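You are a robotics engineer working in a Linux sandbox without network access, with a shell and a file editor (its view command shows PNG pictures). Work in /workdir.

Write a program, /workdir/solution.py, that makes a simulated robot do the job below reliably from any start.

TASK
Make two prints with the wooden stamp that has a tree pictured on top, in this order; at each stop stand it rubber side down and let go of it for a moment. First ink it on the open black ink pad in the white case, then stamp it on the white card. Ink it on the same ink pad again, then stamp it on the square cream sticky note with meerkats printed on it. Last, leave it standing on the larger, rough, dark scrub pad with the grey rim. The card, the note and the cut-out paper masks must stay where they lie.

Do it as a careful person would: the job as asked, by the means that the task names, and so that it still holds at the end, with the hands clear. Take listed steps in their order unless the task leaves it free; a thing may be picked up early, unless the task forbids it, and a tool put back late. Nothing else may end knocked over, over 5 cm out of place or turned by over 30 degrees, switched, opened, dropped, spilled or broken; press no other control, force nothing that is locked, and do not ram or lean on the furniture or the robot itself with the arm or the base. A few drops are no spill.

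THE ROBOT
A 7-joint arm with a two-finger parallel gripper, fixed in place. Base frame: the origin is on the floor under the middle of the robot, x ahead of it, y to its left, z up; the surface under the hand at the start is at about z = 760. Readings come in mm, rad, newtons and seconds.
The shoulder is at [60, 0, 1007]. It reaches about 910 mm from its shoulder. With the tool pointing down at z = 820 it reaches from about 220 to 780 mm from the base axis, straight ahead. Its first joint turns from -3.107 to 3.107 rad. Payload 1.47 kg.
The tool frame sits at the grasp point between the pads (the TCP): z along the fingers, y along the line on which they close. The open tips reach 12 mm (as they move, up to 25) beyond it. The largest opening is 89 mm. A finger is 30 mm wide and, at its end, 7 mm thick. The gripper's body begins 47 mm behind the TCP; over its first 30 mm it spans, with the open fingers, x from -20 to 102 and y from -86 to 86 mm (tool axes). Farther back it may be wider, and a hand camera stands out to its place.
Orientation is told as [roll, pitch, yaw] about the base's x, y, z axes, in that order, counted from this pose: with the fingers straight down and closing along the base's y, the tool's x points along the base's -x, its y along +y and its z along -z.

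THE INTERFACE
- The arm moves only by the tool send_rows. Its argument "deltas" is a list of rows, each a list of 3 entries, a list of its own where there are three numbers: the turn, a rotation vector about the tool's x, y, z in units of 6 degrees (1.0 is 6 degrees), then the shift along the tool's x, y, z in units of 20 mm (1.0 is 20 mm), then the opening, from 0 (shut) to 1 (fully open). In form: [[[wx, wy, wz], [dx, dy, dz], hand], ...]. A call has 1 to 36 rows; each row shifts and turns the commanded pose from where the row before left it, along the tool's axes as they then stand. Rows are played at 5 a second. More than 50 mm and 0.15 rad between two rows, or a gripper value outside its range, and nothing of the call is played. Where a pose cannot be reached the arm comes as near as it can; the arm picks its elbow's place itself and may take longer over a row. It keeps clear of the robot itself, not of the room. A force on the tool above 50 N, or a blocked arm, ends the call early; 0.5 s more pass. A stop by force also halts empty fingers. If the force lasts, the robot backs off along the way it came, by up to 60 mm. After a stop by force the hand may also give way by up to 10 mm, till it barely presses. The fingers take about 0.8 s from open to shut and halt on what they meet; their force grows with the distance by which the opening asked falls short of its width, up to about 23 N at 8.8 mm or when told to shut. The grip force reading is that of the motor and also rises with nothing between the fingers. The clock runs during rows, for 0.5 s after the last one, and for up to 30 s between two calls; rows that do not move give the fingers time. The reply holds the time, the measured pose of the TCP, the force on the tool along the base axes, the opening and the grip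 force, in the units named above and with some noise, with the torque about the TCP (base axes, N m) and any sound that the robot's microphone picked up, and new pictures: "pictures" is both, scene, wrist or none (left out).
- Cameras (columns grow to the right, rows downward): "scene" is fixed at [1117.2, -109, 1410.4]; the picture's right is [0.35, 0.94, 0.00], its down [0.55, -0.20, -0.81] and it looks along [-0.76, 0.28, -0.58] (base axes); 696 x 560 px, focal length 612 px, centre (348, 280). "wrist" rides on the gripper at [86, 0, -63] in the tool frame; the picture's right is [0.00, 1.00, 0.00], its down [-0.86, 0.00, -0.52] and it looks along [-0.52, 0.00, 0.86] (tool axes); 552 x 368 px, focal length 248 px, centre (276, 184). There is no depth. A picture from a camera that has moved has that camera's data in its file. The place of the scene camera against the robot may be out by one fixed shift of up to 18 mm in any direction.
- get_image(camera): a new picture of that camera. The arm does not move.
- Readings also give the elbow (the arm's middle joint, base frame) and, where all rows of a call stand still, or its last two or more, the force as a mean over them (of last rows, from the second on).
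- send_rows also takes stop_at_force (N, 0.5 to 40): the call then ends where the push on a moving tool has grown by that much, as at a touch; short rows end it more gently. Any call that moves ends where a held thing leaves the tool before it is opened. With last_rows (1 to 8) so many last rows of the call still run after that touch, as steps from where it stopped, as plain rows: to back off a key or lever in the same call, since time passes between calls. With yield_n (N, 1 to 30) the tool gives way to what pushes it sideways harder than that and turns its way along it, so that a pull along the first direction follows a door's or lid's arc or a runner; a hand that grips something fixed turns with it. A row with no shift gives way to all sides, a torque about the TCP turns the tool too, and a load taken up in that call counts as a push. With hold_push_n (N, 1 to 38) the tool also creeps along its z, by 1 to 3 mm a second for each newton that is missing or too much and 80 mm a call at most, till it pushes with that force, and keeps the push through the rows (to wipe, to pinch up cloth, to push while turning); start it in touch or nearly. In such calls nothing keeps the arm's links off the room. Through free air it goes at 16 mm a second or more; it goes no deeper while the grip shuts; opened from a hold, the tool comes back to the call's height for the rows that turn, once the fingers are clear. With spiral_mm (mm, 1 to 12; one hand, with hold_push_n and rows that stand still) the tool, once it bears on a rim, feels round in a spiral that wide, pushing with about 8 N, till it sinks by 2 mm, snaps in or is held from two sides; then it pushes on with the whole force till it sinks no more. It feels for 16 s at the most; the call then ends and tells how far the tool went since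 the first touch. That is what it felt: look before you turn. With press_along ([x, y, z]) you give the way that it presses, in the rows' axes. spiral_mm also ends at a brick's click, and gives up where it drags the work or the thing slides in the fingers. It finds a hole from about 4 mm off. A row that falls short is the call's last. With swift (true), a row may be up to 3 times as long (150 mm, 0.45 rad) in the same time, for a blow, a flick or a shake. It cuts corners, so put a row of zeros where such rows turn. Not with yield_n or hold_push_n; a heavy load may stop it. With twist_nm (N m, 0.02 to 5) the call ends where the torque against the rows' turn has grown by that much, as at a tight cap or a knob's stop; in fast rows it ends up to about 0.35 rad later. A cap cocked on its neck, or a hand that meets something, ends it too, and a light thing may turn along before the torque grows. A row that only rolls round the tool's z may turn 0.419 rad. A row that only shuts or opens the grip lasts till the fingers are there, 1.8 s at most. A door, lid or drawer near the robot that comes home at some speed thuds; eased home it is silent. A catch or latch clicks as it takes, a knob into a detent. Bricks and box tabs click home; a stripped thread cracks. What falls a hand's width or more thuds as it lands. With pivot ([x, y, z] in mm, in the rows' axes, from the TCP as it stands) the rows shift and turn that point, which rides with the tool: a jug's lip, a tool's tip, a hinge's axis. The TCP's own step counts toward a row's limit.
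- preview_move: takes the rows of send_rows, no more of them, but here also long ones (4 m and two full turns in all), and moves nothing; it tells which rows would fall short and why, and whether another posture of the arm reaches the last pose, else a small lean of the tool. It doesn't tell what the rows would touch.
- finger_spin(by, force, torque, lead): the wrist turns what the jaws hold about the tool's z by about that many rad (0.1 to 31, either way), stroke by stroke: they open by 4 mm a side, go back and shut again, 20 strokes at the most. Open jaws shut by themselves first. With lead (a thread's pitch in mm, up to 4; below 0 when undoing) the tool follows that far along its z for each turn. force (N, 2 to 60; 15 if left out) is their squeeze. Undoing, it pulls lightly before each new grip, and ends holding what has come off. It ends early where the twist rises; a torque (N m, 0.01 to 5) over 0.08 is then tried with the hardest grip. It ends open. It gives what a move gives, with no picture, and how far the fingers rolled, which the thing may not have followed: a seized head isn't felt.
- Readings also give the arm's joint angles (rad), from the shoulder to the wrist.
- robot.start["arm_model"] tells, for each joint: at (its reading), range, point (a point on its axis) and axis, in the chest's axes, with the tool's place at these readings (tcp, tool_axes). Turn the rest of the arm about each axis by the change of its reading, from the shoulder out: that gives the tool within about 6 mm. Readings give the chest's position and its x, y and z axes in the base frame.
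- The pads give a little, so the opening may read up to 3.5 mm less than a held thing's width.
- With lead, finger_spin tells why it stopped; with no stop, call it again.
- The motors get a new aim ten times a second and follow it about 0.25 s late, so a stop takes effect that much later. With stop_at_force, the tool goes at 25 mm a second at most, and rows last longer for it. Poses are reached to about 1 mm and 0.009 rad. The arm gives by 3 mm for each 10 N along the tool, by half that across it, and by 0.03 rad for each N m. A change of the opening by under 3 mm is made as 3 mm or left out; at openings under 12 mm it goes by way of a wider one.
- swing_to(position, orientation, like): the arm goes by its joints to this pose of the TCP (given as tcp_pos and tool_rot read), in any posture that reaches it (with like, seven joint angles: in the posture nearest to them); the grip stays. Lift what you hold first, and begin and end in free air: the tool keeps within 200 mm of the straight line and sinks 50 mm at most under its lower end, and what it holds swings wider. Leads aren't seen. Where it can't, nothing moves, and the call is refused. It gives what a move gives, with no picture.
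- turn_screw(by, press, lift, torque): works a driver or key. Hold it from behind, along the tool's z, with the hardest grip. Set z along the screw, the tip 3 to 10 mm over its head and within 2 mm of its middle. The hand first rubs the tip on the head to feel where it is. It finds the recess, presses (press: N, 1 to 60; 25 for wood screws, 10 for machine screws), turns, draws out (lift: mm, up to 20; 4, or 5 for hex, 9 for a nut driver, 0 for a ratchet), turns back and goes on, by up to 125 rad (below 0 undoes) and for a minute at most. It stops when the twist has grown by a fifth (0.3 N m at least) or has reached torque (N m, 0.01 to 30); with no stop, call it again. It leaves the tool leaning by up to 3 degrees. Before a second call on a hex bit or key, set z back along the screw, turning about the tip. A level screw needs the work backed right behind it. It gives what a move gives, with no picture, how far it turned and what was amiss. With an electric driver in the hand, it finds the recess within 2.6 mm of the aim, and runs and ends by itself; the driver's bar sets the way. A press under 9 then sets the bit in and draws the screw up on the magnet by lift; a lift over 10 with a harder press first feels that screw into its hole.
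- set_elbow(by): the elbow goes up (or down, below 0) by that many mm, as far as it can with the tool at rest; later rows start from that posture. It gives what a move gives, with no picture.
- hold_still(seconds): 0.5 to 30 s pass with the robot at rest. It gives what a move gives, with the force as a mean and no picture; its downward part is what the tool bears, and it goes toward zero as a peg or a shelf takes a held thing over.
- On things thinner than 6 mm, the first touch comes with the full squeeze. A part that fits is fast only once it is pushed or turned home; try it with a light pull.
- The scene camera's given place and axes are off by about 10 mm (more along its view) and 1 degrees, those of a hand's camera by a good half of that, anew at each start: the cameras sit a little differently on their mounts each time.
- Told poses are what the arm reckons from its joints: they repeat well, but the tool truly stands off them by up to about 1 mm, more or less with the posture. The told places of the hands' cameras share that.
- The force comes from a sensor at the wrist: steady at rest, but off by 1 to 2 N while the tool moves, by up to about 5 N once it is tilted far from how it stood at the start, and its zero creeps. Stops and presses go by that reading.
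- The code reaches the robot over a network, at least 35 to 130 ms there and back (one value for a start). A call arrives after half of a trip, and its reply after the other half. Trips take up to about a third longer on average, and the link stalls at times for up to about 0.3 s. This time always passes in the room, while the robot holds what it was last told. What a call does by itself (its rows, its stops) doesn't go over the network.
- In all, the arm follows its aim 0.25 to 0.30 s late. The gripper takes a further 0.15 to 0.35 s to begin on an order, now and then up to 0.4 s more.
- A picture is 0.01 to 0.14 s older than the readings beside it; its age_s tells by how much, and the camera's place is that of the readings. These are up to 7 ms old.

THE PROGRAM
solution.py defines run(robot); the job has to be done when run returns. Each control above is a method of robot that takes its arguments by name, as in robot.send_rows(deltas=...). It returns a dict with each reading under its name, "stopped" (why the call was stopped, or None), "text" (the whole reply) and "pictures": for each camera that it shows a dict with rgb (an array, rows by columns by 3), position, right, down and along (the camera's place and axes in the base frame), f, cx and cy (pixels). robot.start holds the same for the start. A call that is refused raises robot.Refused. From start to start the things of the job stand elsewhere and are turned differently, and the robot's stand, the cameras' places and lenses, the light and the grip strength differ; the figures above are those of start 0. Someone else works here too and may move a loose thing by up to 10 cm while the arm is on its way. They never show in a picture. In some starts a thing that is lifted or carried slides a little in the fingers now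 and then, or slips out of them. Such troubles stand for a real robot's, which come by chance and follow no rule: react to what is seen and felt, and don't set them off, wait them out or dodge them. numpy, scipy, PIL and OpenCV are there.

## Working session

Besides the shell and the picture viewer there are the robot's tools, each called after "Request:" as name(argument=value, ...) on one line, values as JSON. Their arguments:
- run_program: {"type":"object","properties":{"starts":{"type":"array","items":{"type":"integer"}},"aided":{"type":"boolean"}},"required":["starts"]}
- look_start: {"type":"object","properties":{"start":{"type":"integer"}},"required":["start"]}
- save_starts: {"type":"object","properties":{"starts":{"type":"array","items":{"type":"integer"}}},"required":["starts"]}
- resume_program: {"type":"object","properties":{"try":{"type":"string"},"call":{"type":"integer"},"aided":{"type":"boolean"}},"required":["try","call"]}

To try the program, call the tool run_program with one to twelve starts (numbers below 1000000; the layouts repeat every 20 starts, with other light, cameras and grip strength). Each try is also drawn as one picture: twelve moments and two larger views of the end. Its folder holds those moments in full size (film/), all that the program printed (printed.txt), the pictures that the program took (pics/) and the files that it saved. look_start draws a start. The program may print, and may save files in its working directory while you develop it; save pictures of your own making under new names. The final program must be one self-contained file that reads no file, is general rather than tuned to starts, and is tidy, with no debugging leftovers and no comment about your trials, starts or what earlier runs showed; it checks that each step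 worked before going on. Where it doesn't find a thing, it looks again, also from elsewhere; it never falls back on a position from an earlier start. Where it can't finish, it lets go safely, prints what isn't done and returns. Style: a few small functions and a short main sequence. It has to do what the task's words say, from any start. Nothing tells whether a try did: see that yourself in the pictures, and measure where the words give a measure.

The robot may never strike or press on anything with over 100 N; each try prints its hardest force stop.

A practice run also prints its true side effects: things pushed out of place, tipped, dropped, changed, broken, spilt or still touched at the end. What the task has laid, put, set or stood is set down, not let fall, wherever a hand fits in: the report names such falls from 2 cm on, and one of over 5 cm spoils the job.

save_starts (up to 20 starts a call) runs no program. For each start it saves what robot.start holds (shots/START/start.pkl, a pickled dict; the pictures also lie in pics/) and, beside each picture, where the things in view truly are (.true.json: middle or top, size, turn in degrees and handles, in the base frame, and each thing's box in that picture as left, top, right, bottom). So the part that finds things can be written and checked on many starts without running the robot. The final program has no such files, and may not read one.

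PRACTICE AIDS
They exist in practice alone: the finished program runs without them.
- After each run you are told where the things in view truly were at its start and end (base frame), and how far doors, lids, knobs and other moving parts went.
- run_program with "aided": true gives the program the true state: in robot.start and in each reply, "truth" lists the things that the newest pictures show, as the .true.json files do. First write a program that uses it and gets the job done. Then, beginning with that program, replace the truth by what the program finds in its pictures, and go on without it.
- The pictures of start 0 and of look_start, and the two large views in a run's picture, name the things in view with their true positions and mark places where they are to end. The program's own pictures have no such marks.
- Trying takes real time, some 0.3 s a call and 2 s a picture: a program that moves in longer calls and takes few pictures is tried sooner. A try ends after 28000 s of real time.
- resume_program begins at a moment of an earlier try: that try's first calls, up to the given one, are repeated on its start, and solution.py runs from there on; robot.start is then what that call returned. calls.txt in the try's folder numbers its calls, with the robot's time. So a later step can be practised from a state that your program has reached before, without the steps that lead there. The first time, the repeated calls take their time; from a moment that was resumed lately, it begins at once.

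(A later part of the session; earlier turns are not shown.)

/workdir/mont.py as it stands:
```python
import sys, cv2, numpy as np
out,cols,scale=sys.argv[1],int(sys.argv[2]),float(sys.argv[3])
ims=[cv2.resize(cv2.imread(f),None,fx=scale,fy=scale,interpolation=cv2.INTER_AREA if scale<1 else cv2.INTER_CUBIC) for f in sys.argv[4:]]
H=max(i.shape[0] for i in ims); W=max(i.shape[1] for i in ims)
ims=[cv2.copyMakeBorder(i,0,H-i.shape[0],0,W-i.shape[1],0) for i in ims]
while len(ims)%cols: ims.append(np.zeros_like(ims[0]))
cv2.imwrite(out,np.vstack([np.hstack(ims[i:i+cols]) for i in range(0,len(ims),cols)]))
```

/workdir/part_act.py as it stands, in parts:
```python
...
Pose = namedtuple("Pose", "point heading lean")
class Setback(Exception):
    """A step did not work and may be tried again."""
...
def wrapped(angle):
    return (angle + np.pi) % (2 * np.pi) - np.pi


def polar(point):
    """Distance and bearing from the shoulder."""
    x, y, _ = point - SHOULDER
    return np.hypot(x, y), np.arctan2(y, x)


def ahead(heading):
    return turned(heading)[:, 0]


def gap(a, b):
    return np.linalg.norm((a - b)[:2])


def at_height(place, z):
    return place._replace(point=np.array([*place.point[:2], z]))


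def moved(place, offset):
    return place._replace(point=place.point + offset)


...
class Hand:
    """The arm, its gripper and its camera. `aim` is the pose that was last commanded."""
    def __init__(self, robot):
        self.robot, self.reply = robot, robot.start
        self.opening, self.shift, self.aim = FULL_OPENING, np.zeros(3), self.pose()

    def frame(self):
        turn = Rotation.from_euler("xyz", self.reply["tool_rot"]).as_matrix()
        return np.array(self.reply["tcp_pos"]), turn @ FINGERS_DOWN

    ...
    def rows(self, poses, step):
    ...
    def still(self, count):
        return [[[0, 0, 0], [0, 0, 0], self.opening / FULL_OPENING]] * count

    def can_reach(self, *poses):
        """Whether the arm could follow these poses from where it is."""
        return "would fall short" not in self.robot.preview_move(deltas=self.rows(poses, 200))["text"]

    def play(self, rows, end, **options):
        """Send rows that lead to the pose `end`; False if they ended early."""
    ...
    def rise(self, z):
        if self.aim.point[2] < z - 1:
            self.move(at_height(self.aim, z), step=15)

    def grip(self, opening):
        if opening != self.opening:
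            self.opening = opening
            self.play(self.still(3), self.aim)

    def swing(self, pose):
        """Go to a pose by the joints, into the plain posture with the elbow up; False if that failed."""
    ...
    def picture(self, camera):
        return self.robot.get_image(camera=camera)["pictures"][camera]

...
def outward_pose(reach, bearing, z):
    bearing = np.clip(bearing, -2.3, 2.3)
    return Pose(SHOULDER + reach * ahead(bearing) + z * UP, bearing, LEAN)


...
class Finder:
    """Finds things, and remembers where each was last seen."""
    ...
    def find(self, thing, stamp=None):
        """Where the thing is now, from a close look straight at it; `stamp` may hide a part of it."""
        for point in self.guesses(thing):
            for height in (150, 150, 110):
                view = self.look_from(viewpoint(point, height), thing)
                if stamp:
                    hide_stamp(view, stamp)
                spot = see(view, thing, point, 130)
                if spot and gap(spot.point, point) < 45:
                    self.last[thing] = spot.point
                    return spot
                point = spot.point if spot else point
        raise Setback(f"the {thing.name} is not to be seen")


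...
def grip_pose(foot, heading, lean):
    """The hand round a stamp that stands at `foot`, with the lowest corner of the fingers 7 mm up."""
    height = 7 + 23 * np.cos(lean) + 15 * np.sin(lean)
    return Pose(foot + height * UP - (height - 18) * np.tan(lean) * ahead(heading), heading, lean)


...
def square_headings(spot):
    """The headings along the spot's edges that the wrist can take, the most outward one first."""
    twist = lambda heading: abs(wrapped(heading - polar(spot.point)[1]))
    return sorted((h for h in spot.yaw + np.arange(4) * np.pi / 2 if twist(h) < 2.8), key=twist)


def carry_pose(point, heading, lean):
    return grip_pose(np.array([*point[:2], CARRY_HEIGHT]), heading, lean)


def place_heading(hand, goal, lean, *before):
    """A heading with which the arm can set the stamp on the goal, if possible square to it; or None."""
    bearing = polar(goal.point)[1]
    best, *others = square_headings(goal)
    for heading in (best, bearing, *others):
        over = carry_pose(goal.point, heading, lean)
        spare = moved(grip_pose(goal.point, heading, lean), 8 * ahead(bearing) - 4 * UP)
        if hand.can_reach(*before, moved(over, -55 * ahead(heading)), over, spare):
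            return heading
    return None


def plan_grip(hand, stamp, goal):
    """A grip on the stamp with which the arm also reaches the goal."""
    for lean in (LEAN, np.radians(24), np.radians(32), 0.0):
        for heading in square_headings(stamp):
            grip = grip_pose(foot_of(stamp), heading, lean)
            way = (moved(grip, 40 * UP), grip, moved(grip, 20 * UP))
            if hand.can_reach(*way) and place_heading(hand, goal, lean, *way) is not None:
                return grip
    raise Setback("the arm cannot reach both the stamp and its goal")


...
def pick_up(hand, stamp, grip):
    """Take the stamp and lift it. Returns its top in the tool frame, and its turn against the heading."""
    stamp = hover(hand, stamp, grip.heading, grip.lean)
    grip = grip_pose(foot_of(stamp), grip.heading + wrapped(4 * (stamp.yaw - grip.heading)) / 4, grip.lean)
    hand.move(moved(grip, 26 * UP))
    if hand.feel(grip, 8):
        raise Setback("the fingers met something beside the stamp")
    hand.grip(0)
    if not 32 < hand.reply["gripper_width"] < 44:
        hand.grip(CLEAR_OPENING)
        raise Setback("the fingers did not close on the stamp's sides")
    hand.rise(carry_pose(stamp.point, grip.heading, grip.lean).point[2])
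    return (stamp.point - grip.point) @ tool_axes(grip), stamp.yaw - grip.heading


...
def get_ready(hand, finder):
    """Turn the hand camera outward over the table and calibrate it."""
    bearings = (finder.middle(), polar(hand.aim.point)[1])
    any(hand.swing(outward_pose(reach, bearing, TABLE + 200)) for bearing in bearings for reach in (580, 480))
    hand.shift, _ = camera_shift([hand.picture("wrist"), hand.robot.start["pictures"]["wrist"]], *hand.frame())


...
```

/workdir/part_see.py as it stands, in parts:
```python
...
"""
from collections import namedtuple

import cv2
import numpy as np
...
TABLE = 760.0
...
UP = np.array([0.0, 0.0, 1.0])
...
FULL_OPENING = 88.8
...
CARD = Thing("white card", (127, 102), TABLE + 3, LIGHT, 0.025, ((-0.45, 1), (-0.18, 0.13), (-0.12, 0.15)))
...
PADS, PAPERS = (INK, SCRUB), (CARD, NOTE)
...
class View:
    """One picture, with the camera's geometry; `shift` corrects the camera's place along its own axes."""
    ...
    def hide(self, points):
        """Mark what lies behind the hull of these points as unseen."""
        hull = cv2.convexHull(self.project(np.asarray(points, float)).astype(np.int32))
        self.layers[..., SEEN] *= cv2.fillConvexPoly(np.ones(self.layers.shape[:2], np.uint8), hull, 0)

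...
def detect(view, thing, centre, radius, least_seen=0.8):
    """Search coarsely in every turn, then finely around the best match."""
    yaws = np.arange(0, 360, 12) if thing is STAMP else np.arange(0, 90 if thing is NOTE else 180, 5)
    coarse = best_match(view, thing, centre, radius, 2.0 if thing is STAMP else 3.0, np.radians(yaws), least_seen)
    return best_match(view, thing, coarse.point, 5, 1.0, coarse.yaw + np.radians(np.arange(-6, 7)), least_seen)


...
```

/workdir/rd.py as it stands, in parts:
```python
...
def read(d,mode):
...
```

```bash
cd /workdir && python3 mont.py v/a.png 2 1.0 runs/015_start5/pics/058_wrist.png runs/015_start5/pics/069_wrist.png runs/015_start5/pics/$(ls runs/015_start5/pics | grep png | sed -n 35p) runs/015_start5/pics/$(ls runs/015_start5/pics | grep png | sed -n 43p); ls runs/015_start5/pics | grep png | sed -n 30,48p | tr '\n' ' '
```

```text
096_wrist.png 098_wrist.png 100_wrist.png 102_wrist.png 104_wrist.png 107_wrist.png 109_wrist.png 111_wrist.png 113_wrist.png 115_wrist.png 117_wrist.png 120_wrist.png 122_wrist.png 127_wrist.png 136_wrist.png 138_wrist.png 147_wrist.png 149_wrist.png 151_wrist.png 
```

View /workdir/v/a.png

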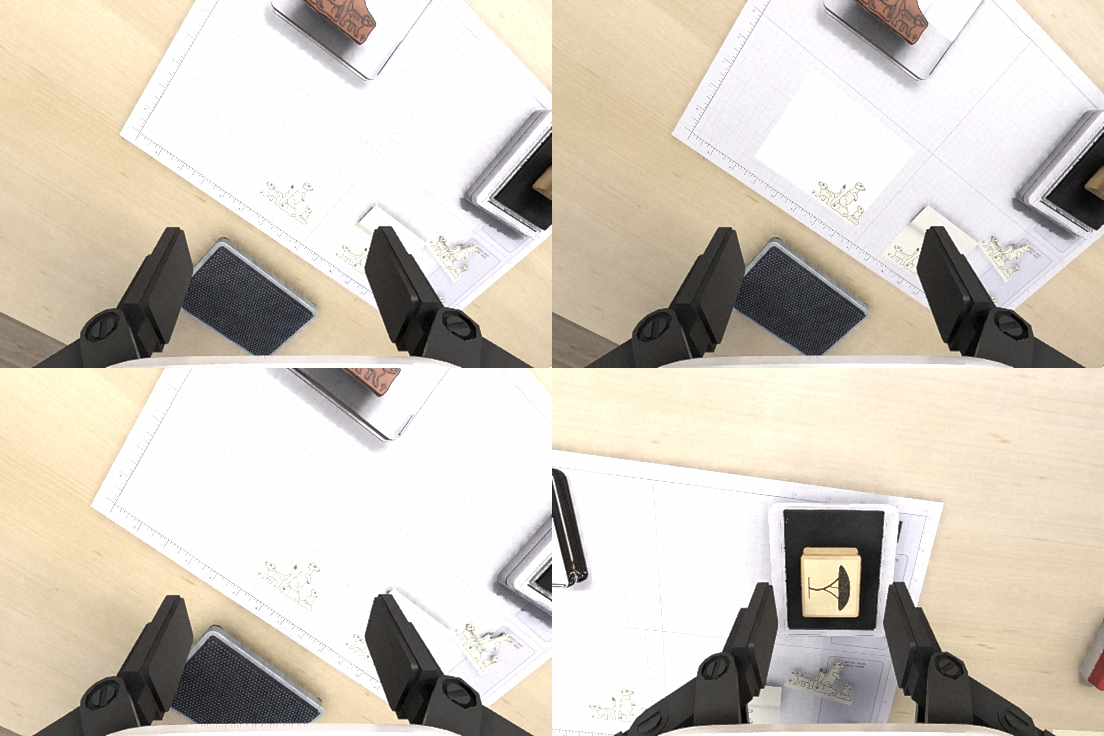

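```bash
cd /workdir && cat > part_exp.py <<'E'

def run(robot):
    hand = Hand(robot); finder = Finder(hand); get_ready(hand, finder)
    c = [t for t in robot.start["truth"] if t["name"] == "white stamped card"][0]["centre"]
    c = np.array([c[0], c[1], 763.0]); reach, bearing = polar(c)
    for h, back, lean, twist in ((150,30,15,0),(110,30,15,0),(80,40,15,0),(55,55,15,0),(110,0,0,0),(110,70,32,0),(70,80,32,0),(110,30,15,80),(110,30,15,-80),(70,50,15,-80),(70,50,15,80)):
        heading = bearing + np.radians(twist)
        pose = Pose(c + h * UP - back * ahead(heading), heading, np.radians(lean))
        hand.rise(TABLE + 110)
        hand.play(hand.rows([at_height(pose, max(pose.point[2], TABLE + 110)), pose], 35) + hand.still(3), pose)
        out = []
        for i in range(7):
            pic = hand.picture("wrist"); v = hand.view() if False else None
            view = View(pic, hand.shift); tcp, tool = hand.frame(); half = 44.4; tip = 15
            finger = np.array([(x, half + y, z) for x in (-18, 19) for y, z in ((-1, tip), (11, tip), (-1, -35), (32, -35))])
            for side in (1, -1): view.hide(tcp + (finger * [1, side, 1]) @ tool.T)
            s = detect(view, CARD, c, 130)
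            out.append(f"{view.glare:.2f}:{s.score:.2f}/{gap(s.point, c):.0f}")
            hand.play(hand.still(1), hand.aim)
        print(h, back, lean, twist, " ".join(out))
E
cat part_see.py part_act.py part_exp.py > solution.py
```

```text
(no output)
```

Request:
run_program(starts=[5], aided=true)

```text
start 5: the program ran to its end; ended at 121 s after 171 calls; force stops 0; side effects: none; picture: runs/016_start5/film.png
truly, at the start (base frame, mm): wooden tree stamp middle [340.0, -138.0, 772.0], turned 145.0 degrees; black ink pad middle [743.0, 188.0, 777.0], turned -84.0 degrees; white stamped card middle [609.0, 406.0, 763.0], its own corners [[558.0, 469.0, 763.0], [558.0, 342.0, 763.0], [660.0, 342.0, 763.0], [660.0, 469.0, 763.0]], 100% lying open; stamped sticky note middle [588.0, 257.0, 765.0], its own corners [[550.0, 295.0, 763.0], [550.0, 219.0, 763.0], [626.0, 220.0, 768.0], [625.0, 296.0, 768.0]], 100% lying open; stamp scrub pad middle [438.0, 334.0, 767.0], turned 85.0 degrees; curled spare mask middle [560.0, 155.0, 764.0], its own corners [[545.0, 189.0, 763.0], [546.0, 121.0, 763.0], [584.0, 143.0, 767.0], [587.0, 154.0, 767.0]], 100% lying open; flat meerkat mask middle [574.0, 369.0, 764.0], its own corners [[559.0, 403.0, 764.0], [559.0, 335.0, 763.0], [598.0, 357.0, 764.0], [601.0, 368.0, 764.0]], 100% lying open; curled spare mask middle [631.0, 181.0, 764.0], its own corners [[624.0, 218.0, 764.0], [608.0, 153.0, 764.0], [653.0, 164.0, 766.0], [658.0, 174.0, 766.0]], 100% lying open
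truly, at the end (base frame, mm): wooden tree stamp middle [340.0, -138.0, 772.0], turned 145.0 degrees; black ink pad middle [743.0, 188.0, 777.0], turned -84.0 degrees; white stamped card middle [609.0, 406.0, 763.0], its own corners [[558.0, 469.0, 763.0], [558.0, 342.0, 763.0], [660.0, 342.0, 763.0], [660.0, 469.0, 763.0]], 100% lying open; stamped sticky note middle [588.0, 257.0, 765.0], its own corners [[550.0, 295.0, 763.0], [550.0, 219.0, 763.0], [626.0, 220.0, 768.0], [625.0, 296.0, 768.0]], 100% lying open; stamp scrub pad middle [438.0, 334.0, 767.0], turned 85.0 degrees; grid paper pad middle [667.0, 329.0, 761.0], turned -90.0 degrees; flat meerkat mask middle [574.0, 369.0, 764.0], its own corners [[559.0, 403.0, 764.0], [559.0, 335.0, 763.0], [598.0, 357.0, 764.0], [601.0, 368.0, 764.0]], 100% lying open; meerkat stamp middle [741.0, 444.0, 783.0], turned -87.0 degrees; large acrylic block middle [748.0, 439.0, 771.0], turned -86.0 degrees; curled spare mask middle [631.0, 181.0, 764.0], its own corners [[624.0, 218.0, 764.0], [608.0, 153.0, 764.0], [653.0, 164.0, 766.0], [658.0, 174.0, 766.0]], 100% lying open; ink pad lid middle [743.0, 188.0, 767.0], turned -84.0 degrees; curled spare mask middle [560.0, 155.0, 764.0], its own corners [[545.0, 189.0, 763.0], [546.0, 121.0, 763.0], [584.0, 143.0, 767.0], [587.0, 154.0, 767.0]], 100% lying open; star cling stamp middle [926.0, 215.0, 762.0], turned -100.0 degrees; birthday cling stamp middle [925.0, 120.0, 762.0], turned -88.0 degrees
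truly, parts that move: lid of the red ink pad turns from 0 (shut) to 170 (open) degrees: -0 at the start, -0 to -0 on the way, -0 at the end
150 30 15 0 0.01:0.78/2 0.04:0.78/2 0.02:0.77/2 0.08:0.73/2 0.04:0.76/2 0.14:0.58/1 0.09:0.74/2
110 30 15 0 0.09:0.77/2 0.20:0.54/1 0.26:0.29/59 0.01:0.78/2 0.01:0.79/2 0.28:0.28/58 0.01:0.79/2
80 40 15 0 0.23:0.54/1 0.16:0.71/2 0.01:0.79/2 0.20:0.64/1 0.11:0.77/2 0.19:0.66/1 0.10:0.77/2
55 55 15 0 0.14:0.70/1 0.24:0.59/1 0.03:0.76/2 0.15:0.69/1 0.02:0.76/2 0.02:0.76/2 0.00:0.76/1
110 0 0 0 0.19:0.58/0 0.15:0.66/1 0.15:0.67/1 0.00:0.76/1 0.05:0.75/1 0.01:0.77/1 0.12:0.72/1
110 70 32 0 0.01:0.80/2 0.02:0.79/2 0.00:0.79/2 0.17:0.54/1 0.01:0.79/2 0.06:0.79/2 0.11:0.74/2
70 80 32 0 0.35:0.33/92 0.15:0.65/1 0.02:0.78/2 0.00:0.79/2 0.14:0.68/1 0.24:0.32/93 0.03:0.78/2
110 30 15 80 0.30:0.32/126 0.02:0.74/3 0.19:0.31/59 0.00:0.74/3 0.07:0.69/3 0.10:0.59/3 0.00:0.75/3
110 30 15 -80 0.21:0.35/127 0.14:0.67/1 0.11:0.74/1 0.12:0.72/1 0.01:0.79/1 0.02:0.79/1 0.15:0.63/1
70 50 15 -80 0.20:0.33/56 0.09:0.76/0 0.01:0.78/0 0.07:0.76/0 0.14:0.66/0 0.00:0.79/0 0.30:0.33/55
70 50 15 80 0.07:0.72/3 0.30:0.33/60 0.03:0.77/2 0.13:0.60/2 0.07:0.71/2 0.25:0.35/61 0.12:0.63/2
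```

```bash
cd /workdir && cp part_act.py part_act_015.py && python3 - <<'E'
s=open('part_act.py').read()
def rep(a,b):
    global s
    assert s.count(a)==1,(a,s.count(a))
    s=s.replace(a,b)
rep('''        self.opening, self.shift, self.aim = FULL_OPENING, np.zeros(3), self.pose()
''','''        self.opening, self.shift, self.aim = FULL_OPENING, np.zeros(3), self.pose()
        self.failed_grips = []
''')
rep("for height in (150, 150, 110):","for height in (150, 150, 110, 85) if thing in PAPERS else (150, 150, 110):")
rep('''def place_heading(hand, goal, lean, *before):
    """A heading with which the arm can set the stamp on the goal, if possible square to it; or None."""
    bearing = polar(goal.point)[1]
    best, *others = square_headings(goal)
    for heading in (best, bearing, *others):
        over = carry_pose(goal.point, heading, lean)
        spare = moved(grip_pose(goal.point, heading, lean), 8 * ahead(bearing) - 4 * UP)
        if hand.can_reach(*before, moved(over, -55 * ahead(heading)), over, spare):
            return heading
    return None
''','''def leeway(pose):
    """Poses a little nearer, farther and lower, so that the arm never works at the limit of its reach."""
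    return [moved(pose, out * ahead(polar(pose.point)[1]) - 4 * UP) for out in (-18, 8)]


def place_heading(hand, goal, lean, *before):
    """A heading with which the arm can set the stamp on the goal, if possible square to it; or None."""
    best, *others = square_headings(goal)
    for heading in (best, polar(goal.point)[1], *others):
        over, down = carry_pose(goal.point, heading, lean), grip_pose(goal.point, heading, lean)
        if hand.can_reach(*before, moved(over, -55 * ahead(heading)), over, *leeway(down)):
            return heading
    return None
''')
rep('''    """A grip on the stamp with which the arm also reaches the goal."""
''','''    """A grip on the stamp that has not failed before, and with which the arm also reaches the goal."""
''')
rep('''            way = (moved(grip, 40 * UP), grip, moved(grip, 20 * UP))
''','''            if any(gap(grip.point, old.point) < 15 and abs(wrapped(heading - old.heading)) < 0.3 for old in hand.failed_grips):
                continue
            way = (moved(grip, 40 * UP), *leeway(grip), moved(grip, 20 * UP))
''')
rep('''        raise Setback("the fingers met something beside the stamp")
''','''        hand.failed_grips.append(grip)
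        raise Setback("the fingers did not get down beside the stamp")
''')
rep('''    any(hand.swing(outward_pose(reach, bearing, TABLE + 200)) for bearing in bearings for reach in (580, 480))
''','''    for bearing, reach in product(bearings, (580, 480)):
        if hand.swing(outward_pose(reach, bearing, TABLE + 200)):
            break
''')
open('part_act.py','w').write(s)
s=open('part_see.py').read()
rep("from collections import namedtuple\n","from collections import namedtuple\nfrom itertools import product\n")
open('part_see.py','w').write(s)
E
cat part_see.py part_act.py part_dev.py > solution.py; python3 -c "import solution"
```

```text
(no output)
```

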